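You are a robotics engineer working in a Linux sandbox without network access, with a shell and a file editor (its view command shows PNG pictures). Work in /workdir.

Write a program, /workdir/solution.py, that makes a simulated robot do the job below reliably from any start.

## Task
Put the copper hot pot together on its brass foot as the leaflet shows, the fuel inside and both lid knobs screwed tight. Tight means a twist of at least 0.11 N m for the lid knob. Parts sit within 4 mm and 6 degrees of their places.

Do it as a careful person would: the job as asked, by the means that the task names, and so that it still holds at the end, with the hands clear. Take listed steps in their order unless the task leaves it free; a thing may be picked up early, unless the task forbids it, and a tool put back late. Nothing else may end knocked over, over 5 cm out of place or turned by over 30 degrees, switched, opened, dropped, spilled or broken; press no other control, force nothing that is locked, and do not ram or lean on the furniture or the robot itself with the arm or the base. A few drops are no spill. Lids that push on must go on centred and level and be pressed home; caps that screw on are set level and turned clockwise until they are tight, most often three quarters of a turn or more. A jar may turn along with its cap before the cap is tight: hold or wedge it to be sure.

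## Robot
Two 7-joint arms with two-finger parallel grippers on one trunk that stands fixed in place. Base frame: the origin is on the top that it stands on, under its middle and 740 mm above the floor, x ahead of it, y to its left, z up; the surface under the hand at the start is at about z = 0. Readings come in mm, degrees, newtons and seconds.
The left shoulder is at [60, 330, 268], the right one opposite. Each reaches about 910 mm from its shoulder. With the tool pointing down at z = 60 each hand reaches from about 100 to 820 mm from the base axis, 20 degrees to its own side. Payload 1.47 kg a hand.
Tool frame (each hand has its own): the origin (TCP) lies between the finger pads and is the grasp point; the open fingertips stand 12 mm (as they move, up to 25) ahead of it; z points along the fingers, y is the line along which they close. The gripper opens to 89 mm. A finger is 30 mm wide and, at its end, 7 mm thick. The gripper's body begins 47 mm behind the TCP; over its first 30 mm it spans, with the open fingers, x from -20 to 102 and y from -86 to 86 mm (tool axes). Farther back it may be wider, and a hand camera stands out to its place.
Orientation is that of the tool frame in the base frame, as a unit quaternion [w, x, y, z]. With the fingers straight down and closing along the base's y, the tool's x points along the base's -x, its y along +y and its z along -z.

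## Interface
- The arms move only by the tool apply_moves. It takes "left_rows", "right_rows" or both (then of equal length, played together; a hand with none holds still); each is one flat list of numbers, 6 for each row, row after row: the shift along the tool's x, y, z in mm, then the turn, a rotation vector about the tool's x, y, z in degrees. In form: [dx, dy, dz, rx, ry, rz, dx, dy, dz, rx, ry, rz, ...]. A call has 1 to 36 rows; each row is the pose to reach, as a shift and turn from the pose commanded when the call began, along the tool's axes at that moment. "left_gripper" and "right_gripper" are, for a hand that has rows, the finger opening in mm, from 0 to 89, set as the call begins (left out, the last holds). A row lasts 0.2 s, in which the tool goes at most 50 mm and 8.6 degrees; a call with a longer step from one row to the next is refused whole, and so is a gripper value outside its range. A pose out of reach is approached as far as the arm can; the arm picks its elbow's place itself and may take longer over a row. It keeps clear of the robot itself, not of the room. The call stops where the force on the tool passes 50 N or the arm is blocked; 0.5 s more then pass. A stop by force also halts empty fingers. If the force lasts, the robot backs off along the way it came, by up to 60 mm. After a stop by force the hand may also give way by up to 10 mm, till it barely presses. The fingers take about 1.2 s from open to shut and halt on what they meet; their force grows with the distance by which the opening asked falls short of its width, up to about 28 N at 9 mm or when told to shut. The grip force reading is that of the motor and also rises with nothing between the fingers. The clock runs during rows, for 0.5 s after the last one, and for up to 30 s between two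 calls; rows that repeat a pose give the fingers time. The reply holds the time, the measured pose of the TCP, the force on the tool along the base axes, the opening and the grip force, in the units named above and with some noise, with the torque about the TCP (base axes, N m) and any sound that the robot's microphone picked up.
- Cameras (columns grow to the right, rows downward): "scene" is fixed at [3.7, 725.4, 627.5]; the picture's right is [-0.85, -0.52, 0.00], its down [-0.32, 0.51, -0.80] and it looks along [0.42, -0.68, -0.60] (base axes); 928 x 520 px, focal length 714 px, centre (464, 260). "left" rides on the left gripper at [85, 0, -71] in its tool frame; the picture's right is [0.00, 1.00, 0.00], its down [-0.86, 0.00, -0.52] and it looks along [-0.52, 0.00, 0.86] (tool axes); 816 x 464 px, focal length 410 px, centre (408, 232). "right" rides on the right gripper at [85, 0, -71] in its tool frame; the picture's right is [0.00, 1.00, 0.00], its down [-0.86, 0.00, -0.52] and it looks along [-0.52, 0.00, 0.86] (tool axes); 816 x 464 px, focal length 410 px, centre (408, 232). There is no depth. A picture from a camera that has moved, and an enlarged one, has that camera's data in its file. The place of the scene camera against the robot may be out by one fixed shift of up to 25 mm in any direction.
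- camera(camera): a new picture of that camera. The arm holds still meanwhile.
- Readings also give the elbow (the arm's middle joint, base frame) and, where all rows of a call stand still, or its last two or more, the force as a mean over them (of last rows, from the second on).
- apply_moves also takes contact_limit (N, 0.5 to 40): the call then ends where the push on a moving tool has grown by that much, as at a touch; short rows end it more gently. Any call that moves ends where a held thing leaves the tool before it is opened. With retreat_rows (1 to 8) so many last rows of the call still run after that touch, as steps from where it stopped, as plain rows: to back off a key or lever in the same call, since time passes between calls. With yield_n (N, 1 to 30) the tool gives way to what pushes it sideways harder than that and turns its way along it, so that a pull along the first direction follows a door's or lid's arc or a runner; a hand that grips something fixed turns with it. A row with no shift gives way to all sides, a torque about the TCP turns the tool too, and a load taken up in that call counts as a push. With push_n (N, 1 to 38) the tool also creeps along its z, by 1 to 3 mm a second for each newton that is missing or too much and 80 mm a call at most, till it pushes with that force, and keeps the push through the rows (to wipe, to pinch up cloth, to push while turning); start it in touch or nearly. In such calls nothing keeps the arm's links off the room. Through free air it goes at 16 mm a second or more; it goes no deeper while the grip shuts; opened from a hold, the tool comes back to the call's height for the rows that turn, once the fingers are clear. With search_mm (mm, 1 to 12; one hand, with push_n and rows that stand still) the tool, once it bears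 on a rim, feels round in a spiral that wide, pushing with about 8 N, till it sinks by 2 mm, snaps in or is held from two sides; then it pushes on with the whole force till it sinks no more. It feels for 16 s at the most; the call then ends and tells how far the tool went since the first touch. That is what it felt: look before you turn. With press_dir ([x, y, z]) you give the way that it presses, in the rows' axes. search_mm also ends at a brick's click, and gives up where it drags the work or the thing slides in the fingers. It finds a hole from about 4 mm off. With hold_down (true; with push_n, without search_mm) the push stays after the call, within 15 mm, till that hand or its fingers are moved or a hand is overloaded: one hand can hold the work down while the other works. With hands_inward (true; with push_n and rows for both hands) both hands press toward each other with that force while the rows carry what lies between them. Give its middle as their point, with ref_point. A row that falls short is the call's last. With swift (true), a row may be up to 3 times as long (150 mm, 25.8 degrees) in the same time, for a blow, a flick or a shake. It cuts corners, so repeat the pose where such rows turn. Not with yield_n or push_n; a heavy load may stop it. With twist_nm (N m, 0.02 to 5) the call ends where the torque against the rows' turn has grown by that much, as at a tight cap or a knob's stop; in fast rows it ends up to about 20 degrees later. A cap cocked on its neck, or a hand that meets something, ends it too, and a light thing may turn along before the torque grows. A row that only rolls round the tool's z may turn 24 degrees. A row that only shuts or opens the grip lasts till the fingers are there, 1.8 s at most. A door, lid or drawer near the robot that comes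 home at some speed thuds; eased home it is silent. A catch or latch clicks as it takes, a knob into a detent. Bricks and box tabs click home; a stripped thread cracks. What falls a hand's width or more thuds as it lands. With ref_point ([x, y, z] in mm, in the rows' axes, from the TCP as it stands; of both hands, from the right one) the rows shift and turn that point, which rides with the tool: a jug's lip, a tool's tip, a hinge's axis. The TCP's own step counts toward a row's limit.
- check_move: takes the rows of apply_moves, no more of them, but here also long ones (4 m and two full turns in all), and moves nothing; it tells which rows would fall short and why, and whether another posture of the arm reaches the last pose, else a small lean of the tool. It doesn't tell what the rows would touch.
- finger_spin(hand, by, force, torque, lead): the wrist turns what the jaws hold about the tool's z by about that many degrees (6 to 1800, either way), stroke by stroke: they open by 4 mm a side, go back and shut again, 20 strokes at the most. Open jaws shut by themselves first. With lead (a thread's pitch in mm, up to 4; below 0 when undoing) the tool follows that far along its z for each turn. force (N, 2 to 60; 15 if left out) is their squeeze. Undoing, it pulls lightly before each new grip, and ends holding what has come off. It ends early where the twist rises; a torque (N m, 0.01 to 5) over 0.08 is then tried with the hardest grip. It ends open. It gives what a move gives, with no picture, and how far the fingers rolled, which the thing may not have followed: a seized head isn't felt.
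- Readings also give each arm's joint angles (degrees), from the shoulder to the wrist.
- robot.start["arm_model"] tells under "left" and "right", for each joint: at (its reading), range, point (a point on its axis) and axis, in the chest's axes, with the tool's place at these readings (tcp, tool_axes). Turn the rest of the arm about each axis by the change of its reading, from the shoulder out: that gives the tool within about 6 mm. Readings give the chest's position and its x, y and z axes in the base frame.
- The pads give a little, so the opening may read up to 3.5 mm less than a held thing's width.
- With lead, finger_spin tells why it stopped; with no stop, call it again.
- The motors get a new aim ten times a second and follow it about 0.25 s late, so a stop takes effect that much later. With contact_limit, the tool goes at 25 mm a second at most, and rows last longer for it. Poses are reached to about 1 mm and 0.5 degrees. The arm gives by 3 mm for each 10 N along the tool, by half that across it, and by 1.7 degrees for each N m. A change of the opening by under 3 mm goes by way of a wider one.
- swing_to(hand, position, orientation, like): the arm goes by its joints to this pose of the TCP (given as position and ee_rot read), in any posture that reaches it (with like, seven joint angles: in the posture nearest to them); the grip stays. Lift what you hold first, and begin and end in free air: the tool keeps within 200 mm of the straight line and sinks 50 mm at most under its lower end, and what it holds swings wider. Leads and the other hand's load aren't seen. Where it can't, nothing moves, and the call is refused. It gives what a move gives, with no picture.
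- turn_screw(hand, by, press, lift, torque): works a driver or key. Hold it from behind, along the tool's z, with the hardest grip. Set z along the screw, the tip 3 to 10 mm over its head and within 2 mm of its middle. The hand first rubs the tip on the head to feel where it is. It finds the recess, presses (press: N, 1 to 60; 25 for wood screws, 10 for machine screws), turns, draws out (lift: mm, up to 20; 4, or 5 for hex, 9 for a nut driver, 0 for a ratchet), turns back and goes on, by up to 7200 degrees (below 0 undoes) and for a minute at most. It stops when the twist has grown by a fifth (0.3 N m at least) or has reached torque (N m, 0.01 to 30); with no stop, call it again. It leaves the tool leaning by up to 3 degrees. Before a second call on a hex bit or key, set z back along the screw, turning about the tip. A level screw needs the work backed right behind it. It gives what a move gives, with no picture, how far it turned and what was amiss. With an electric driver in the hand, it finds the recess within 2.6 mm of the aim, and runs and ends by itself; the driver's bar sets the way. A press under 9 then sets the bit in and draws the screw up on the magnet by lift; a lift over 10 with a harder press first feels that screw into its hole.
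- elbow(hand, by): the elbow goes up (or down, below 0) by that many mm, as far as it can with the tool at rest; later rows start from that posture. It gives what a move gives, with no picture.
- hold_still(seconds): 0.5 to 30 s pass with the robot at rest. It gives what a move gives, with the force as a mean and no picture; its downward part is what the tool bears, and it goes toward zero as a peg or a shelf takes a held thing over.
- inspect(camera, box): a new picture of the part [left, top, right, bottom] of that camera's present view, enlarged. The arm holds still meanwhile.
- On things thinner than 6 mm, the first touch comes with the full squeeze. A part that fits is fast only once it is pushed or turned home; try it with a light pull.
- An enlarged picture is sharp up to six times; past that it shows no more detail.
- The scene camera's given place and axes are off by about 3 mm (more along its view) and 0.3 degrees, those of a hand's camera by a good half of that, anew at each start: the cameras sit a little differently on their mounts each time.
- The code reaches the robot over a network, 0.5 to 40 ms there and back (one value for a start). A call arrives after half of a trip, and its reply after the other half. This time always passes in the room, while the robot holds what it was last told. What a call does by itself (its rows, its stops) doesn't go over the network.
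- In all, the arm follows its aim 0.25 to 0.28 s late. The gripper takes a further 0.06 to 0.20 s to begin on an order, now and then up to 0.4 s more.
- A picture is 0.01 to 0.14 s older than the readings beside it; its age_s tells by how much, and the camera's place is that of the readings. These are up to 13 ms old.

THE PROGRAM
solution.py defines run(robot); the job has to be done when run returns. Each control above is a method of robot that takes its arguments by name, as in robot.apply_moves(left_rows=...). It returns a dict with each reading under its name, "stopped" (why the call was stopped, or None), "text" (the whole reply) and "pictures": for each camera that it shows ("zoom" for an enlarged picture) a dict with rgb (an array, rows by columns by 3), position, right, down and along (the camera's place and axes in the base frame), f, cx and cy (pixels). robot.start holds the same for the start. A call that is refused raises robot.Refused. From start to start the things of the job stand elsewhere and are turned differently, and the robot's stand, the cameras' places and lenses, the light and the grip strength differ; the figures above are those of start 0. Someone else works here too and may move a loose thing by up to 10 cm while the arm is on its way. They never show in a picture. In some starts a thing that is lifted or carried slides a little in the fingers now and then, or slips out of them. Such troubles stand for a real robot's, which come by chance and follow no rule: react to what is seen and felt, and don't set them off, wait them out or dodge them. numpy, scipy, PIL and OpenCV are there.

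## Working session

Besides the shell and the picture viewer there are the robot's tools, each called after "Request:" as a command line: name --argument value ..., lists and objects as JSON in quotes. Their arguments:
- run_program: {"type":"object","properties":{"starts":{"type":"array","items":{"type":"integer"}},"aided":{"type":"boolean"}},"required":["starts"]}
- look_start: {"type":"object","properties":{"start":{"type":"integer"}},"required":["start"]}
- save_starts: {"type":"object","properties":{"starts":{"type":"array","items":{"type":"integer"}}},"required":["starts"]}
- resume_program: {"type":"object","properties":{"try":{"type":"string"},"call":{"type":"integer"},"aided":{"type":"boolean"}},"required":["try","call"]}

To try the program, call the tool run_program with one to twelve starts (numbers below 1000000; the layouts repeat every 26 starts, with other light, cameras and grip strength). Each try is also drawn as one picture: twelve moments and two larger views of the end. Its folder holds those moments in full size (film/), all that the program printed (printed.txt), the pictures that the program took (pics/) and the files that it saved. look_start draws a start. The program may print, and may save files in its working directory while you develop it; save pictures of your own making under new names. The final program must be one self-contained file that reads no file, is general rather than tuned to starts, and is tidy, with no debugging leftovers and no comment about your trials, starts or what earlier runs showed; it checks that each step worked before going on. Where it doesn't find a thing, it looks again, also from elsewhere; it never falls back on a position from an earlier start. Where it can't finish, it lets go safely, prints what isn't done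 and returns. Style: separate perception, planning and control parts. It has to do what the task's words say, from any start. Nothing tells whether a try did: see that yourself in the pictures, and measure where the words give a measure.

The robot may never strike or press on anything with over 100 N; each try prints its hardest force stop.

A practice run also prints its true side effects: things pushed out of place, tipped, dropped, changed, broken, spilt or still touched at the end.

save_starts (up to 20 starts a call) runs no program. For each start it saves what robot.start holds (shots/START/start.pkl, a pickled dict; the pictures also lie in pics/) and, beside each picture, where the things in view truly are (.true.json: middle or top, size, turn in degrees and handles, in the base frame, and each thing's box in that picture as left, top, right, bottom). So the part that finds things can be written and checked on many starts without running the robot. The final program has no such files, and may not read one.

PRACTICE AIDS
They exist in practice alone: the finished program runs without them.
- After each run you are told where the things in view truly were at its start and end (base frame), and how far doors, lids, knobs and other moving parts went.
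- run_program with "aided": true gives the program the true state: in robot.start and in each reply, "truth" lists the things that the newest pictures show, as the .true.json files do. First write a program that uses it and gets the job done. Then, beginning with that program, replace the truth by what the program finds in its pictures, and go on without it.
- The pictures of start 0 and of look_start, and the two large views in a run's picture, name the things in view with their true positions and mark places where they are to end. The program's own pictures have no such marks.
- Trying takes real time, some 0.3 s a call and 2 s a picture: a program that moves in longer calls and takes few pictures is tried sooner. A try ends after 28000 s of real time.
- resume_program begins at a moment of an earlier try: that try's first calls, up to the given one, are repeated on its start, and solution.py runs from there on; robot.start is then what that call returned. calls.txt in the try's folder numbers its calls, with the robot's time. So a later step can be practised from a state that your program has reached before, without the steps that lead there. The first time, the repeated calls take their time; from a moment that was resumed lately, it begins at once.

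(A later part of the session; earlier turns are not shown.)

```bash
cd /workdir && wc -l src/*.py && cat build.sh && ls dev runs | head -80
```

```text
  103 src/00_geometry.py
  132 src/10_parts.py
  311 src/20_fit.py
   52 src/30_find.py
  198 src/40_plan.py
  136 src/50_arm.py
  602 src/60_task.py
 1534 total
#!/bin/sh
# ./build.sh -> final file; ./build.sh x -> with dev/x.py appended
cat src/*.py > solution.py
for f in "$@"; do cat dev/$f.py >> solution.py; done
python3 -c "compile(open('solution.py').read(),'solution.py','exec')"
dev:
cc4.pkl
env.py
g1.py
g2.py
g3.py
g4.py
g5.py
geo.py
log.py
m4.npy
res.py
s1.py
s2.py
s3.py
s4.py
s5.py
s6.py
s7.py
show.py
t1.py
t2.py
t3.py
t4.py
v.py
x1.py
x2.py
x3.py
x4.py
x5.py
x6.py
x7.py
x8.py
xlib.py
y1.py

runs:
003_start4
004_start4
005_start4
006_start4
007_start4
008_start4
009_start4
010_start4
011_start4
012_start4
013_start1
013_start10
013_start14
013_start15
013_start18
013_start2
013_start20
013_start22
013_start25
013_start3
013_start5
013_start8
014_start0
014_start1
014_start5
015_start0
015_start1
015_start5
016_start0
016_start10
016_start11
016_start12
016_start15
016_start2
016_start20
016_start4
016_start6
016_start7
016_start8
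016_start9
017_start20
```

```bash
cd /workdir && cat src/00_geometry.py src/10_parts.py
```

```text
"""Assemble the copper hot pot on its brass foot, in the order of its leaflet.

Every part is a solid of revolution. The hand cameras find the parts by their rims, measure
each one again in the fingers, and check it once it is let go. Lengths are in mm, angles in
degrees, forces in N and torques in N m.
"""
from dataclasses import dataclass
from functools import cached_property, lru_cache
from itertools import product

import cv2
import numpy as np
from scipy.optimize import least_squares
from scipy.spatial.transform import Rotation


# ======================================================================================
# Geometry
# ======================================================================================

UP = np.array([0.0, 0.0, 1.0])


def wrap(angle, period=360.0):
    return (angle + period / 2) % period - period / 2


def unit(vector):
    return vector / (np.linalg.norm(vector, axis=-1, keepdims=True) + 1e-12)


def heading(angle):
    """Level unit vectors at these azimuths."""
    angle = np.radians(angle)
    return np.stack([np.cos(angle), np.sin(angle), np.zeros_like(angle)], -1)


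def azimuth(vector):
    return float(np.degrees(np.arctan2(vector[1], vector[0])))


def turn(rotation_vector):
    return Rotation.from_rotvec(np.asarray(rotation_vector, float), degrees=True).as_matrix()


def rotation_vector(matrix):
    return Rotation.from_matrix(matrix).as_rotvec(degrees=True)


def turn_between(start, end):
    """The shortest rotation that takes one unit vector to another."""
    axis = np.cross(start, end)
    return turn(unit(axis) * np.degrees(np.arctan2(np.linalg.norm(axis), start @ end)))


def level_distance(a, b):
    return float(np.hypot(a[0] - b[0], a[1] - b[1]))


class Pose:
    """A place p and axes R; calling it takes points from its own frame to the outer one."""

    def __init__(self, p=(0, 0, 0), R=None):
        self.p = np.array(p, float)
        self.R = np.eye(3) if R is None else np.array(R, float)

    def __call__(self, points):
        return np.asarray(points, float) @ self.R.T + self.p

    def __matmul__(self, other):
        return Pose(self(other.p), self.R @ other.R)

    def inverse(self):
        return Pose(-self.R.T @ self.p, self.R.T)

    def shifted(self, shift):
        return Pose(self.p + shift, self.R)

    def turned(self, rotation, pivot):
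        return Pose(pivot + rotation @ (self.p - pivot), rotation @ self.R)

    @property
    def axis(self):
        return self.R[:, 2]

    @property
    def yaw(self):
        return azimuth(self.R[:, 0])

    @property
    def tilt(self):
        return float(np.degrees(np.arccos(np.clip(self.R[2, 2], -1, 1))))


def upright(place, yaw=0.0):
    return Pose(place, turn(UP * yaw))


def tool_down(yaw, lean=0.0):
    """Fingers down, camera on the side of yaw; a positive lean points them away from it."""
    return turn(UP * yaw) @ turn([0, lean, 0]) @ np.diag([1.0, -1.0, -1.0])


# ======================================================================================
# The parts and the hand
# ======================================================================================

@dataclass(frozen=True, eq=False)
class Shape:
    """A solid of revolution, with (radius, height) pairs measured from its underside."""
    name: str
    profile: tuple          # closed outline of its section
    rims: tuple             # the circles that show as crisp edges
    patch: tuple            # a circle that shows its colour
    tint: tuple             # that colour against the mat's: log green/red, green/blue, brightness

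    @cached_property
    def radius(self):
        return max(r for r, _ in self.profile)

    @cached_property
    def height(self):
        return max(z for _, z in self.profile)


FOOT = Shape(
    "brass foot",
    ((0, 0), (73, 0), (73, 14), (70, 14), (67.2, 6), (42, 6), (42, 11), (39, 14), (30, 14),
     (27.3, 11), (27.3, 6), (0, 6)),
    ((73, 14), (70, 14), (39, 14), (30, 14), (27.3, 11)),
    (58, 6), (-0.28, 0.17, -0.05))
CUP = Shape(
    "fuel cup",
    ((0, 0), (25, 0), (26, 1), (26, 22), (24, 22), (24, 3), (0, 3)),
    ((26, 22), (24, 22)),
    (19, 18), (-0.11, -0.27, -0.33))
TABLET = Shape(
    "fuel tablet",
    ((0, 0), (19.4, 0), (19.4, 17.4), (0, 17.4)),
    ((19.4, 17.4), (19.4, 0.6)),
    (12, 15), (-0.94, -0.31, 0.36))
STAND = Shape(
    "vented stand",
    ((43.2, 0), (45, 0), (45, 58), (43.2, 58)),
    ((45, 58), (43.2, 58)),
    (44, 50), (-0.33, -0.11, -0.33))
BOWL = Shape(
    "copper bowl",
    ((28, 0), (41, 0), (42, 6), (52, 6), (68, 14), (77, 28), (80, 42), (80, 56.2), (77.5, 56.2),
     (77.5, 42), (74, 28), (66, 17), (50, 12), (30, 14), (24.4, 62.3), (20.6, 62.3),
     (20.6, 71), (18.7, 75), (17.2, 75), (17.2, 60.5)),
    ((80, 56.2), (77.5, 56.2), (24.4, 62.3), (18.7, 75), (17.2, 75)),
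    (62, 48), (-0.17, -0.21, -0.08))
CHIMNEY = Shape(
    "copper chimney",
    ((22.4, 0), (24.4, 0), (20, 70), (17.9, 70)),
    ((20, 70), (17.9, 70), (24.4, 0)),
    (18, 45), (-0.41, -0.15, -0.39))
LID = Shape(
    "ring lid",
    ((73, 0), (75, 0), (76, 6), (81, 6), (81, 9), (29.5, 19), (29.5, 31.3), (26.4, 31.3),
     (26.4, 16), (73, 6)),
    ((81, 9), (29.5, 31.3), (26.4, 31.3), (26.5, 16)),
    (62, 12), (-0.5, -0.02, -0.07))
KNOB = Shape(
    "lid knob",
    ((0, 0), (7.5, 0), (7.5, 7), (12.5, 11), (12.5, 21), (9, 25), (0, 25)),
    ((12.5, 21), (9, 25), (12.5, 11), (7.5, 0)),
    (6, 17), (-0.07, -0.33, -0.56))
DAMPER = Shape(
    "brass damper",
    ((0, 0), (13, 0), (16.5, 4), (16.5, 8), (23, 8), (23, 11), (5, 15), (5, 20), (8, 20),
     (8, 30), (6, 32), (0, 32)),
    ((23, 11), (23, 8), (8, 30), (6, 32), (8, 20)),
    (15, 11), (-0.3, 0.11, -0.22))
ARM_BASE = Shape("arm base", ((0, 0), (65, 0), (65, 200), (0, 200)), (), (), ())


@dataclass(frozen=True)
class Rod:
    """A fitting that a part has twice, on its +x and -x sides: points along its middle line."""
    points: np.ndarray
    radius: float


STUD_CIRCLE, STUD_TIP = 65.0, 19.5
STUD = Rod(STUD_CIRCLE * heading(0) + np.linspace(11, STUD_TIP - 0.5, 12)[:, None] * UP, 2.5)
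HANDLE = Rod(np.array([82.6, 0, 36.5]) + 13 * heading(np.linspace(115, 425, 24))[:, [2, 0, 1]], 1.7)

MAT_CHROMA = (0.4, 0.09)    # log green/red and green/blue of the mat, before a camera's colour cast

CAMERA_MOUNT = Pose([85, 0, -71], turn([0, -31.15, 0]) @ turn([0, 0, 90]))     # as drawn, in the tool frame
MAX_OPENING = 89.0


def fingertip_reach(opening):
    """How far the fingertips stand ahead of the TCP; the linkage carries them on an arc."""
    return float(np.interp(opening, (0, 25, 40, 50, 60, 75, 89), (24.4, 25.1, 24.3, 23, 21.1, 17.2, 12.3)))


def finger_boxes(opening):
    """Low and high corners of boxes that enclose the two fingers, in the tool frame."""
    tip, inner = fingertip_reach(opening), opening / 2
    boxes = []
    for thickness, back, front in ((8, 60, -1), (15, 60, 15), (30, 80, 38)):
        for side in (1, -1):
            near, far = sorted((side * (inner - 0.3), side * (inner + thickness)))
            boxes.append(((-16.5, near, tip - back), (16.5, far, tip - front)))
    return np.array(boxes)


@dataclass(eq=False)
class Body:
    """A part at a pose."""
    shape: Shape
    pose: Pose

    @property
    def middle(self):
        return self.pose(self.shape.height / 2 * UP)

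    @property
    def half_width(self):
        tilt = np.radians(self.pose.tilt)
        return float(np.hypot(self.shape.radius, self.shape.height / 2 * np.sin(tilt)))

    @property
    def bottom(self):
        tilt = np.radians(self.pose.tilt)
        return self.middle[2] - self.shape.height / 2 * abs(np.cos(tilt)) - self.shape.radius * np.sin(tilt)

    def overlaps(self, other):
        return level_distance(self.middle, other.middle) < 0.7 * (self.shape.radius + other.shape.radius)
```

```bash
cd /workdir && cat src/20_fit.py src/30_find.py
```

```text
# ======================================================================================
# Perception: pictures, and fitting rims to them
# ======================================================================================

def sample(image, pixels):
    """Bilinear look-up; zero outside the picture."""
    count = pixels.size // 2
    table = np.resize((pixels - 0.5).astype(np.float32), (count // 1024 + 1, 1024, 2))
    values = cv2.remap(image, table, None, cv2.INTER_LINEAR).reshape(-1, *image.shape[2:])
    return values[:count].reshape(pixels.shape[:-1] + image.shape[2:])


def hidden_by_body(points, eye, body):
    """Which sight lines cross the body: each is cut with the cones of its profile."""
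    to_body = body.pose.inverse()
    start = to_body(points)
    length = np.linalg.norm(to_body(eye) - start, axis=1, keepdims=True)
    way = (to_body(eye) - start) / length
    r0, z0 = np.array(body.shape.profile, float).T
    r1, z1 = np.roll(r0, -1), np.roll(z0, -1)
    z1 = np.where(z1 == z0, z1 + 0.01, z1)
    slope = (r1 - r0) / (z1 - z0)
    radius, growth = r0 + slope * (start[:, 2:] - z0), slope * way[:, 2:]
    a = (way[:, :2] ** 2).sum(1, keepdims=True) - growth ** 2
    b = (start[:, :2] * way[:, :2]).sum(1, keepdims=True) - radius * growth
    c = (start[:, :2] ** 2).sum(1, keepdims=True) - radius ** 2
    hidden = np.zeros(len(points), bool)
    with np.errstate(invalid="ignore", divide="ignore"):
        for sign in (1, -1):
            t = (sign * np.sqrt(b * b - a * c) - b) / a
            share = (start[:, 2:] + t * way[:, 2:] - z0) / (z1 - z0)
            hidden |= ((t > 0.8) & (t < length) & (share >= 0) & (share <= 1)).any(1)
    return hidden


def hidden_by_boxes(points, eye, boxes):
    way = (eye - points)[:, None] + 1e-9
    low, high = ((boxes[:, i] - points[:, None]) / way for i in (0, 1))
    enter, leave = np.minimum(low, high).max(2), np.maximum(low, high).min(2)
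    return ((enter < leave) & (leave > 0) & (enter < 1)).any(1)


def edge_directions(along_x, along_y, floor):
    """Edges of a colour gradient as doubled-angle vectors, whose length levels off at 1."""
    xx, yy, xy = ((a * b).sum(2) for a, b in ((along_x, along_x), (along_y, along_y), (along_x, along_y)))
    return np.dstack([xx - yy, 2 * xy]) / (xx + yy + floor ** 2)[..., None]


def doubled(normals):
    x, y = normals[..., 0], normals[..., 1]
    return np.stack([x * x - y * y, 2 * x * y], -1)


class View:
    """A hand camera's picture, with the hand as it stood."""

    def __init__(self, picture, mount, tool, opening):
        self.rgb = picture["rgb"]
        self.focal = picture["f"]
        self.centre = np.array([picture["cx"], picture["cy"]])
        self.size = np.array(self.rgb.shape[1::-1])
        self.camera = tool @ mount
        self.tool = tool
        self.opening = opening

    def project(self, points):
        local = (points - self.camera.p) @ self.camera.R
        return self.centre + self.focal * local[..., :2] / np.maximum(local[..., 2:], 1.0)

    def scale(self, point):
        """Pixels to a millimetre at that point."""
        return self.focal / max((point - self.camera.p) @ self.camera.axis, 1.0)

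    def sees(self, points, bodies=()):
        pixels = self.project(points)
        seen = ((pixels > 4) & (pixels < self.size - 4)).all(1)
        to_tool = self.tool.inverse()
        seen &= ~hidden_by_boxes(to_tool(points), to_tool(self.camera.p), finger_boxes(self.opening))
        for body in bodies:
            seen &= ~hidden_by_body(points, self.camera.p, body)
        return seen

    def normals(self, points, tangents):
        along = unit(self.project(points + 0.1 * tangents) - self.project(points))
        return np.stack([along[..., 1], -along[..., 0]], -1)

    @cached_property
    def tones(self):
        return cv2.GaussianBlur(np.sqrt(self.rgb.astype(np.float32) / 255), (0, 0), 1.0)

    @cached_property
    def gradient(self):
        return tuple(cv2.Sobel(self.tones, cv2.CV_32F, i, 1 - i, scale=1 / 8) for i in (1, 0))

    @cached_property
    def edge_floor(self):
        """The gradient that stands clear of this picture's grain."""
        along_x, along_y = (g[::3, ::3] for g in self.gradient)
        return max(0.003, 2.5 * float(np.median(np.sqrt((along_x ** 2 + along_y ** 2).sum(2)))))

    @cached_property
    def directions(self):
        return edge_directions(*self.gradient, self.edge_floor)

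    @cached_property
    def tint(self):
        """Each pixel's colour against the mat's."""
        logs = np.log(cv2.GaussianBlur(self.rgb.astype(np.float32), (0, 0), 1.0) + 4)
        tint = cv2.transform(logs, np.array([[-1, 1, 0], [0, 1, -1], [1 / 3, 1 / 3, 1 / 3]]))
        some = tint[::4, ::4].reshape(-1, 3)
        mat = np.array([*MAT_CHROMA, np.median(some[:, 2])])
        for window in (0.2, 0.12, 0.1):
            alike = np.linalg.norm(some[:, :2] - mat[:2], axis=1) < window
            if alike.sum() > 200:
                mat = np.median(some[alike], 0)
        return tint - mat.astype(np.float32)

    @cached_property
    def mat(self):
        """1 where the picture shows the bare mat."""
        return (np.hypot(self.tint[..., 0], self.tint[..., 1]) < 0.13).astype(np.float32)

    def nearest_edges(self, pixels, normals, reach):
        """The subpixel edge along each normal, and whether there is one."""
        steps = np.arange(-reach - 0.25, reach + 0.26, 0.25)
        line = pixels[:, None] + steps[:, None] * normals[:, None]
        along_x, along_y = (sample(g, line) for g in self.gradient)
        nx, ny = normals[:, None, :1], normals[:, None, 1:]
        across = np.linalg.norm(along_x * nx + along_y * ny, axis=2)
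        askew = np.linalg.norm(along_x * ny - along_y * nx, axis=2)
        peak = np.zeros(across.shape, bool)
        peak[:, 1:-1] = (across[:, 1:-1] >= across[:, :-2]) & (across[:, 1:-1] > across[:, 2:])
        peak &= (across > 0.7 * self.edge_floor) & (askew < 0.5 * across)
        merit = peak * np.sqrt(across) * np.exp(-0.5 * (steps / (0.7 * reach)) ** 2)
        return pixels + steps[merit.argmax(1)][:, None] * normals, peak.any(1)


def rim_points(shape):
    """Points and tangents on the shape's rims, in its own frame."""
    points, tangents = [], []
    for radius, height in shape.rims:
        angles = np.linspace(0, 360, int(np.clip(3 * radius, 48, 120)), endpoint=False)
        points.append(radius * heading(angles) + height * UP)
        tangents.append(heading(angles + 90))
    return np.concatenate(points), np.concatenate(tangents)


def visible_rims(view, shape, pose, others):
    points, tangents = rim_points(shape)
    seen = view.sees(pose(points), [Body(shape, pose), *others])
    return points[seen], tangents[seen]


@dataclass
class Fit:
    """A fitted pose; support is the share of the rim points in sight that lie on an edge."""
    pose: Pose
    support: float
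    points: int


def grid(*ranges):
    return np.stack(np.meshgrid(*ranges, indexing="ij"), -1).reshape(-1, len(ranges))


def span(half, step):
    count = int(round(half / step))
    return np.arange(-count, count + 1) * step


def best_shifts(view, shape, pose, others, shifts, step, count=1):
    """Those of the shifts, a few steps apart, that best lay the rims along the picture's edges."""
    points, tangents = visible_rims(view, shape, pose, others)
    if len(points) < 12:
        return []
    thin = slice(None, None, 1 + len(points) // 160)
    points, tangents = pose(points[thin]), tangents[thin] @ pose.R.T
    blur = max(0.45 * step * view.scale(pose.p), 0.3)
    field = cv2.GaussianBlur(view.directions, (0, 0), blur)
    wanted = doubled(view.normals(points, tangents))
    scores = (sample(field, view.project(points + shifts[:, None])) * wanted).sum(2).mean(1)
    found = []
    for _ in range(count):
        best = scores.argmax()
        found.append((float(scores[best]), pose.shifted(shifts[best])))
        scores[np.linalg.norm(shifts - shifts[best], axis=1) < 2.5 * step] = -1
    return found


class RimEdges:
    """The picture's edges next to a part's rims; tells how far a pose lies off them."""

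    def __init__(self, view, shape, pose, others, reach):
        points, tangents = visible_rims(view, shape, pose, others)
        self.view, self.in_sight = view, len(points)
        self.scale = view.scale(pose(UP * shape.height))
        self.points, self.edges, self.normals = points, np.zeros((0, 2)), np.zeros((0, 2))
        if len(points):
            normals = view.normals(pose(points), tangents @ pose.R.T)
            edges, found = view.nearest_edges(view.project(pose(points)), normals, max(reach * self.scale, 1.5))
            self.points, self.edges, self.normals = points[found], edges[found], normals[found]

    def gaps(self, pose):
        return ((self.view.project(pose(self.points)) - self.edges) * self.normals).sum(1) / self.scale

    def hits(self, pose):
        return int((abs(self.gaps(pose)) < max(0.3, 0.8 / self.scale)).sum())


def refine(view, shape, pose, others, slack, frame=np.eye(3)):
    """Least-squares fit of the rims to the nearest edges.

    slack tells how freely the part may shift along, and turn about, each axis of frame.
    """
    slack = np.array(slack, float)
    free = slack > 0
    pivot = pose(UP * shape.height)

    def moved(values):
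        change = np.zeros(6)
        change[free] = values
        return pose.turned(turn(frame @ change[3:]), pivot).shifted(frame @ change[:3])

    values = np.zeros(free.sum())
    for reach in (0.9, 0.7, 0.5, 0.5):
        edges = RimEdges(view, shape, moved(values), others, reach)
        if len(edges.points) < 12:
            return Fit(pose, 0.0, edges.in_sight)
        values = least_squares(lambda v: np.r_[edges.gaps(moved(v)) / 0.12, v / slack[free]],
                               values, loss="soft_l1", max_nfev=8).x
    return Fit(moved(values), edges.hits(moved(values)) / edges.in_sight, edges.in_sight)


def best_fit(fits, pose):
    return max(fits, key=lambda fit: fit.support, default=Fit(pose, 0.0, 0))


def fit_standing(view, shape, guess, others=(), search=8.0, slack=(5, 5, 1, 0, 0, 0)):
    """Locate an upright part that stands within search of the guess."""
    step = max(search / 16, 0.5)
    fits = []
    for _, rough in best_shifts(view, shape, guess, others, grid(span(search, step), span(search, step), [0]), step, 3):
        near = grid(span(step + 0.5, 0.5), span(step + 0.5, 0.5), span(min(2 * slack[2], 3), 1.0))
        for _, close in best_shifts(view, shape, rough, others, near, 0.5):
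            fits.append(refine(view, shape, close, others, slack))
    return best_fit(fits, guess)


def fit_held(view, shape, guess, others=(), search=3.0, swing=0.0):
    """Locate a part between the fingers, where it can slide along the pads and swing about them."""
    frame = view.tool.R
    pivot = view.tool(UP * (fingertip_reach(view.opening) - 5))
    shifts = grid(span(search, 0.75), span(0.75, 0.75), span(search, 0.75)) @ frame.T
    rough = [found for angle in span(swing, 3.0)
             for found in best_shifts(view, shape, guess.turned(turn(frame[:, 1] * angle), pivot), others, shifts, 0.75, 2)]
    rough.sort(key=lambda found: -found[0])
    return best_fit([refine(view, shape, pose, others, (3, 1, 3, 2, 4, 0), frame) for _, pose in rough[:4]], guess)


def rod_outlines(view, rod, pose, yaws, bodies):
    """For each yaw of the part: pixels and normals of its two rods' outlines, and which are in sight."""
    turns = pose.R @ turn(np.add.outer(yaws, (0, 180)).reshape(-1, 1) * UP)
    middles = np.einsum("tij,pj->tpi", turns, rod.points) + pose.p
    tangents = unit(np.gradient(middles, axis=1))
    sideways = rod.radius * unit(np.cross(tangents, middles - view.camera.p))
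    points = np.stack([middles + sideways, middles - sideways], 1).reshape(len(yaws), 2, -1, 3)
    tangents = np.stack([tangents, tangents], 1).reshape(points.shape)
    seen = view.sees(points.reshape(-1, 3), bodies).reshape(points.shape[:-1])
    return view.project(points), view.normals(points, tangents), seen


def fit_yaw(view, body, rod, others=(), search=90.0):
    """Turn a located part about its axis till its rods lie on the picture's edges."""
    yaws = span(search, 0.75)
    pixels, normals, seen = rod_outlines(view, rod, body.pose, yaws, [body, *others])
    agreement = (sample(view.directions, pixels) * doubled(normals)).sum(-1) * seen
    yaw = yaws[(agreement.sum((1, 2)) / (seen.sum((1, 2)) + len(rod.points))).argmax()]
    scale = view.scale(body.pose.p)
    for reach in (1.2, 0.7, 0.5):
        pixels, normals, seen = rod_outlines(view, rod, body.pose, np.array([yaw, yaw + 0.1]), [body, *others])
        (here, beside), normals, seen = pixels[:, seen[0]], normals[0, seen[0]], seen[0]
        if len(here) < 8:
            return Fit(body.pose, 0.0, len(here))
        edges, found = view.nearest_edges(here, normals, max(reach * scale, 1.5))
        gaps, rates = ((edges - here) * normals).sum(1)[found], ((beside - here) * normals).sum(1)[found] / 0.1
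        change = least_squares(lambda v: np.r_[gaps - rates * v[0], v], [0.0], loss="soft_l1", f_scale=0.2 * scale).x[0]
        yaw += change
    hits = (abs(gaps - rates * change) < max(0.4 * scale, 1.0)).sum()
    return Fit(body.pose @ upright([0, 0, 0], yaw), hits / len(here), len(here))


def fit_mount(views, body, poses, others, mount):
    """The camera's pose on the hand that makes several views of one standing part agree."""
    edges = [RimEdges(view, body.shape, pose, others, 0.5) for view, pose in zip(views, poses)]
    middle = np.mean([pose.p for pose in poses], 0)
    height = body.pose.p[2] if body.pose.p[2] > 3 else 0.0

    def unpack(values):
        return mount @ Pose(values[:3], turn(values[3:6])), Pose([*values[6:], height], body.pose.R)

    def gaps(values):
        trial, pose = unpack(values)
        for view in views:
            view.camera = view.tool @ trial
        return np.concatenate([e.gaps(pose) / 0.3 for e in edges] + [values[:6] / (0.5, 0.5, 0.5, 0.05, 0.05, 0.05)])

    values = least_squares(gaps, np.r_[np.zeros(6), middle[:2]], loss="soft_l1").x
    fitted, pose = unpack(values)
    return fitted, pose.p, 0.3 * float(np.median(abs(gaps(values))))


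# ======================================================================================
# Perception: finding parts on the table
# ======================================================================================

TABLE_LOW, TABLE_HIGH = np.array([-40.0, -560.0]), np.array([720.0, 860.0])


def circle(radius, height, count):
    return radius * heading(np.linspace(0, 360, count, endpoint=False)) + height * UP


def likeness(view, shape, places):
    """How well each place shows the part's colour with bare mat all round it."""
    radius, height = shape.patch
    result = np.zeros(len(places))
    middles = places + height * UP
    pixels = view.project(middles)
    near = ((pixels > 0) & (pixels < view.size)).all(1) & (np.linalg.norm(middles - view.camera.p, axis=1) < 850)
    places = places[near, None]
    pixels = view.project(places + circle(radius, height, 10))
    inside = ((pixels > 0) & (pixels < view.size)).all(2)
    colour = sample(view.tint, pixels).sum(1) / np.maximum(inside.sum(1), 1)[:, None]
    alike = np.exp(-0.5 * (((colour - shape.tint) / (0.16, 0.12, 0.3)) ** 2).sum(1))
    covered = (inside - sample(view.mat, pixels)).mean(1)
    around = sample(view.mat, view.project(places + circle(shape.radius + 9, height, 12))).mean(1)
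    result[near] = alike * covered * around
    return result


def find_candidates(views, shape, taken=(), count=5):
    """Where the part may stand, as (merit, pose), the likeliest first."""
    step = min(shape.radius / 3, 7)
    places = grid(*(np.arange(low, high, step) for low, high in zip(TABLE_LOW, TABLE_HIGH)), [0])
    for body in taken:
        places = places[np.linalg.norm((places - body.pose.p)[:, :2], axis=1) > 0.7 * (body.shape.radius + shape.radius)]
    scores = np.array([likeness(view, shape, places) for view in views])
    merits = np.sort(scores, 0)[-2:].sum(0)
    search = 0.25 * shape.radius + 6
    shifts = grid(span(search, 1.5), span(search, 1.5), [0])
    candidates = []
    for _ in range(count):
        best = merits.argmax()
        if merits[best] < 0.1:
            break
        found = [found for index in np.argsort(-scores[:, best])[:2] if scores[index, best] > 0.03
                 for found in best_shifts(views[index], shape, upright(places[best]), (), shifts, 1.5)]
        if found:
            candidates.append((merits[best] * max(edges for edges, _ in found), found[0][1]))
        merits[np.linalg.norm(places - places[best], axis=1) < 1.2 * shape.radius + 8] = 0
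    return sorted(candidates, key=lambda candidate: -candidate[0])
```

```bash
cd /workdir && cat src/40_plan.py src/50_arm.py
```

```text
# ======================================================================================
# Planning: the steps, the free room, grasps and paths
# ======================================================================================

@dataclass(frozen=True)
class Grip:
    width: float            # of the part where the fingers close on it
    tips: float             # height of the fingertips on the part
    offset: float = 0.0     # of the hand from the part's axis, along the closing line

    @property
    def open(self):
        return self.width + 16


GRIPS = {
    CUP: Grip(52, 12), TABLET: Grip(39, 10.5), STAND: Grip(5, 42, offset=43), BOWL: Grip(41, 63.5),
    CHIMNEY: Grip(42.5, 52), LID: Grip(59, 20), KNOB: Grip(25, 10), DAMPER: Grip(16, 17)}


@dataclass(frozen=True)
class Step:
    shape: Shape
    base: Shape             # the part that carries it
    seat: float             # height of its underside over that part's


STEPS = (
    Step(CUP, FOOT, 6), Step(TABLET, CUP, 3), Step(STAND, FOOT, 6), Step(BOWL, STAND, 50),
    Step(CHIMNEY, BOWL, 62.3), Step(LID, BOWL, 50.2), Step(KNOB, LID, 9.5), Step(KNOB, LID, 9.5),
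    Step(DAMPER, CHIMNEY, 62))

YAWS = np.arange(-180.0, 180.0, 15.0)
CLEARANCE = 16.0                            # of the hand and its load over what they pass
WRIST_BACK, WRIST_INWARD = 247.0, 76.0      # from the TCP to the wrist's middle


def tool_yaw(pose):
    return azimuth(pose.R[:, 1]) + 90


@lru_cache
def hand_points(opening):
    """Points on the outside of the fingers, the palm, the camera and the wrist, in the tool frame."""
    tip, inner = fingertip_reach(opening), opening / 2
    finger = ((inner, tip), (inner + 8, tip), (inner + 15, tip - 15), (inner + 30, tip - 38), (inner + 42, -47))
    fingers = [(x, side * y, z) for x in (-16, 0, 16) for side in (1, -1) for y, z in finger]
    return np.concatenate([fingers, grid((-38, 38), (-50, -17, 17, 50), [-77]), grid((55, 80, 106), (-20, 20), [-55]),
                           circle(50, -150, 8), circle(60, 40 - WRIST_BACK, 8)])


def underside(shape):
    return np.concatenate([circle(share * shape.radius, 0, 12) for share in (0.3, 0.7, 1.05)])


class Room:
    """How high things may stand at each place: unknown ones as high as no picture saw past them."""
    CELL, CEILING, MARGIN = 8.0, 280.0, 8.0

    def __init__(self):
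        axes = [np.arange(low, high, self.CELL) for low, high in zip(TABLE_LOW, TABLE_HIGH)]
        self.cells = grid(*axes, [0]).reshape(len(axes[0]), len(axes[1]), 3)
        self.unseen = np.full(self.cells.shape[:2], self.CEILING)
        self.heights = self.unseen

    def carve(self, view, bodies):
        """A sight line that ends on the mat or on a known body has run through free air."""
        clear = cv2.medianBlur(view.mat, 5)
        for body in bodies:
            outline = body.pose(np.concatenate([circle(body.shape.radius + 12, z, 16) for z in (0, body.shape.height)]))
            if ((outline - view.camera.p) @ view.camera.axis > 20).all():
                cv2.fillConvexPoly(clear, cv2.convexHull(view.project(outline).astype(np.int32)), 1.0)
        for height in np.arange(0, self.CEILING, 20):
            free = sample(clear, view.project(self.cells + height * UP)) > 0.99
            self.unseen[free] = np.minimum(self.unseen[free], height)
        self.heights = cv2.dilate(self.unseen, np.ones((3, 3)))

    def depths(self, points, bodies):
        """How far each point lies under the top of what stands at its place."""
        index = np.round((points[:, :2] - TABLE_LOW) / self.CELL).astype(int)
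        tops = self.heights[tuple(np.clip(index, 0, np.array(self.heights.shape) - 1).T)]
        for body in bodies:
            middle = body.middle
            over = np.linalg.norm((points - middle)[:, :2], axis=1) < body.half_width + self.MARGIN
            tops = np.maximum(tops, over * (2 * middle[2] - body.bottom))
        return tops - points[:, 2]

    def risk(self, pose, points, bodies):
        return float(np.clip(self.depths(pose(points), bodies), 0, 15).sum()) / 60

    def free_places(self, shape, bodies):
        """Places on the mat with room for the part and the fingers round it."""
        room = np.array([self.depths(self.cells.reshape(-1, 3), bodies) <= 0], np.uint8).reshape(self.heights.shape)
        return self.cells[cv2.distanceTransform(room, cv2.DIST_L2, 5) * self.CELL > shape.radius + 25]


def ramp(value, easy, limit):
    return max(0.0, (value - easy) / (limit - easy)) ** 2


def strain(shoulder, pose):
    """0 for a pose that the arm takes with ease, 1 about at its limits."""
    wrist = pose(-WRIST_BACK * UP)
    stretch = np.hypot(level_distance(wrist, shoulder) - WRIST_INWARD, wrist[2] - shoulder[2])
    twist = abs(wrap(tool_yaw(pose) - azimuth(wrist - shoulder)))
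    gap = np.linalg.norm((pose(hand_points(40)) - shoulder)[:, :2], axis=1).min()
    return ramp(stretch, 560, 650) + ramp(stretch, 120, 95) + ramp(twist, 120, 172) + ramp(gap, 120, 70)


def grasp_pose(shape, pose, yaw, lean=0.0):
    """The tool's pose round a part at that pose."""
    grip, axes = GRIPS[shape], tool_down(yaw, lean)
    tips = max(grip.tips, 3 + 16 * abs(np.sin(np.radians(lean))))
    level = Pose(pose.p + tips * UP + grip.offset * axes[:, 1] - fingertip_reach(grip.width) * axes[:, 2], axes)
    return level.turned(turn_between(UP, pose.axis), pose.p)


def viewpoint(point, distance, yaw, lean=0.0):
    """The tool pose that has the point in the middle of the picture at that distance."""
    axes = tool_down(yaw, lean)
    return Pose(point - axes @ CAMERA_MOUNT(distance * UP), axes)


def close_view(body, yaw):
    """A tool pose that shows the whole part, and the near side of a wide one."""
    point = body.middle + (body.middle[2] - body.bottom) * UP + max(body.shape.radius - 45, 0) * heading(yaw)
    return viewpoint(point, max(190, 3 * body.shape.radius), yaw)


def stud_place(lid, side):
    return lid.pose(STUD_CIRCLE * heading(side))


def line_path(start, goal, step=45.0, turn_step=8.0):
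    rotation = rotation_vector(goal.R @ start.R.T)
    count = int(max(1, np.ceil(np.linalg.norm(goal.p - start.p) / step), np.ceil(np.linalg.norm(rotation) / turn_step)))
    return [Pose(start.p + share * (goal.p - start.p), turn(share * rotation) @ start.R)
            for share in np.arange(1, count + 1) / count]


def even_path(poses, step, turn_step=8.0):
    """The way through these poses, in even steps."""
    fine = [pose for a, b in zip(poses, poses[1:]) for pose in line_path(a, b, step / 8, turn_step / 8)]
    path, last = [], poses[0]
    for pose, following in zip(fine, fine[1:]):
        ahead = last.inverse() @ following
        if np.linalg.norm(ahead.p) > step or np.linalg.norm(rotation_vector(ahead.R)) > turn_step:
            path.append(pose)
            last = pose
    return path + fine[-1:]


def arc_path(shoulder, start, goal, wrist, step=45.0, turn_step=8.0):
    """Poses that go round the arm's base, turning the wrist the way that stays in its range.

    wrist is about how far the hand is turned, at the start, from pointing its camera outward.
    """
    ends = []
    for pose, near in ((start, wrist), (goal, 0.0)):
        bearing = azimuth(pose.p - shoulder)
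        yaw = bearing + near + wrap(tool_yaw(pose) - bearing - near)
        lean = rotation_vector(tool_down(yaw).T @ pose.R)
        ends.append([level_distance(pose.p, shoulder), bearing, pose.p[2], yaw, *lean])
    first, last = np.array(ends)
    change = abs(last - first)
    length = np.linalg.norm([change[0], max(first[0], last[0]) * np.radians(change[1]), change[2]])
    count = int(max(1, np.ceil(length / step), np.ceil(np.linalg.norm(change[3:]) / turn_step)))
    return [Pose([*(shoulder + radius * heading(bearing))[:2], z], tool_down(yaw) @ turn(lean))
            for radius, bearing, z, yaw, *lean in np.linspace(first, last, count + 1)[1:]]


def route(shoulder, start, goal, wrist, room, points, bodies):
    """An arc to the goal, raised so that these points of the tool frame pass over everything."""
    arc = [start, *arc_path(shoulder, start, goal, wrist)]
    height = CLEARANCE + max(pose.p[2] + room.depths(pose(points), bodies).max() for pose in arc)
    raised = [pose.shifted(max(height - pose.p[2], 0) * UP) for pose in arc]
    return line_path(start, raised[0]) + raised[1:] + line_path(raised[-1], goal)


def low_route(shoulder, start, goal, wrist, room, points, bodies):
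    """A way for a load that goes round things rather than over them, so that it has not far to fall."""
    arc = [start, *arc_path(shoulder, start, goal, wrist, 12.0, 4.0)]
    places, axes = np.array([pose.p for pose in arc]), np.array([pose.R for pose in arc])
    offsets = np.einsum("tij,pj->tpi", axes, points)
    sideways = unit(np.cross(UP, goal.p - start.p))
    phase = np.linspace(0, np.pi, len(arc))[:, None]
    options = []
    for bow, wave in product(span(160, 32), span(50, 25)):
        way = places + (bow * np.sin(phase) + wave * np.sin(2 * phase)) * sideways
        depths = room.depths((way[:, None] + offsets).reshape(-1, 3), bodies).reshape(len(arc), -1)
        needed = way[:, 2] + depths.max(1) + CLEARANCE
        steps = np.linalg.norm(np.diff(way[:, :2], axis=0, prepend=way[:1, :2]), axis=1)
        apart = abs(np.subtract.outer(steps.cumsum(), steps.cumsum()))
        way[:, 2] = (needed - 4 * np.maximum(apart - 12, 0)).max(1)
        effort = max(strain(shoulder, Pose(place, R)) for place, R in zip(way[::4], axes[::4]))
        options.append((steps @ (way[:, 2] + offsets[..., 2].min(1)) + 4000 * effort + abs(bow) + abs(wave), way))
    way = min(options, key=lambda option: option[0])[1]
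    return even_path([start, *map(Pose, way, axes), goal], 30.0)
# ======================================================================================
# Control: one arm
# ======================================================================================

class Setback(Exception):
    """Something did not work out, and can be tried again."""


class Arm:
    """Moves are rows from the commanded pose, so the arm keeps track of that as its aim."""

    def __init__(self, robot, name, readings):
        self.robot, self.name, self.readings = robot, name, readings
        model = robot.start["arm_model"][name]
        self.shoulder = np.add(model["point"][1], readings["chest position"])
        self.side = float(np.sign(self.shoulder[1]))
        self.wrist_sense = -np.sign(np.dot(model["axis"][-1], model["tool_axes"][2]))
        self.lens = robot.start["pictures"][name]
        self.mount = CAMERA_MOUNT
        self.calibrated = self.parked = self.at_rest = False
        self.aim = self.tool

    def call(self, control, **arguments):
        reply = getattr(self.robot, control)(**arguments)
        self.readings.update(reply)
        return reply

    def reading(self, key):
        return self.readings[f"{self.name}_{key}"]

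    @property
    def tool(self):
        w, x, y, z = self.reading("ee_rot")
        return Pose(self.reading("position"), Rotation.from_quat([x, y, z, w]).as_matrix())

    @property
    def opening(self):
        return float(self.reading("grip_width"))

    @property
    def wrist(self):
        return self.wrist_sense * self.reading("joint angles")[-1]

    def rows(self, poses):
        """Shifts and turns from the aim; the turns count on past half a turn."""
        to_aim, rows, last = self.aim.inverse(), [], np.zeros(3)
        for step in (to_aim @ pose for pose in poses):
            short = rotation_vector(step.R)
            last = min(short, short - 360 * unit(short), key=lambda vector: np.linalg.norm(vector - last))
            rows += [round(float(value), 4) for value in (*step.p, *last)]
        return {f"{self.name}_rows": rows}

    def can_reach(self, poses):
        """Whether the arm can go round to the first pose and on through the others."""
        path = arc_path(self.shoulder, self.aim, poses[0], self.wrist, 150, 40) + list(poses[1:])
        return "fall short" not in self.call("check_move", **self.rows(path))["text"]

    def follow(self, poses, opening=None, **options):
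        """Play the poses, one a row; returns why the arm stopped early, or None."""
        if opening is not None:
            options[f"{self.name}_gripper"] = float(np.clip(opening, 0, MAX_OPENING))
        self.parked = self.at_rest = False
        for first in range(0, len(poses), 36):
            rows = poses[first:first + 36]
            stopped = self.call("apply_moves", **self.rows(rows), **options)["stopped"]
            moved, self.aim = rows[-1] is not self.aim, rows[-1]
            if "push_n" in options:
                self.aim = self.aim.shifted(self.aim.axis * ((self.tool.p - self.aim.p) @ self.aim.axis))
            miss = self.aim.inverse() @ self.tool
            if not stopped and (np.linalg.norm(miss.p) > 10 or np.linalg.norm(rotation_vector(miss.R)) > 6):
                stopped = "the arm fell short"
            if stopped:
                self.aim = self.tool
                return stopped
            if moved:
                self.aim = self.aim @ Pose(0.3 * miss.p, turn(0.3 * rotation_vector(miss.R)))
        return None

    def move(self, poses, opening=None, **options):
        stopped = self.follow(poses, opening, **options)
        if stopped:
            raise Setback(stopped)

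    def line(self, goal, step=25.0, **options):
        self.move(line_path(self.aim, goal, step), **options)

    def rise(self, height, **options):
        self.line(self.aim.shifted(height * UP), **options)

    def lower(self, goal, gentle=15.0):
        """Go down to the goal, slowly at the end; returns why it stopped, as at a touch."""
        slow = goal.shifted(np.clip(self.aim.p[2] - goal.p[2], 0, gentle) * UP)
        return self.follow(line_path(self.aim, slow, 5.0, 2.0) + line_path(slow, goal, 2.0), contact_limit=4)

    def set_fingers(self, opening):
        self.follow([self.aim], opening)

    def rest(self):
        if not self.at_rest:
            self.follow([self.aim])
            self.at_rest = True

    def settle(self, goal, point, tolerance):
        """Each move lands a little differently: repeat it till a point of the tool frame is on target."""
        for _ in range(8):
            self.line(goal)
            self.rest()
            if level_distance(self.tool(point), goal(point)) < tolerance:
                break

    def twist(self):
        """The mean torque against a clockwise turn."""
        torques = []
        for _ in range(4):
            self.follow([self.aim])
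            torques.append(self.reading("wrist_torque")[2])
        return float(np.mean(torques))

    def look(self, point=None, radius=None):
        """A picture of the hand's camera, enlarged round the point if one is given."""
        self.rest()
        if point is None:
            picture = self.call("camera", camera=self.name)["pictures"][self.name]
        else:
            size = np.array(self.lens["rgb"].shape[1::-1])
            *offset, depth = (self.tool @ self.mount).inverse()(point)
            half = size * np.clip(self.lens["f"] * radius / depth / size[1], 1 / 12, 1 / 2)
            middle = np.clip((self.lens["cx"], self.lens["cy"]) + self.lens["f"] * np.array(offset) / depth, half, size - half)
            box = [int(round(v)) for v in (*(middle - half), *(middle + half))]
            picture = self.call("inspect", camera=self.name, box=box)["pictures"]["zoom"]
        return View(picture, self.mount, self.tool, self.opening)

    def look_at(self, body, margin=12.0):
        return self.look(body.middle, np.hypot(body.shape.radius, 0.3 * body.shape.height) + margin)
```

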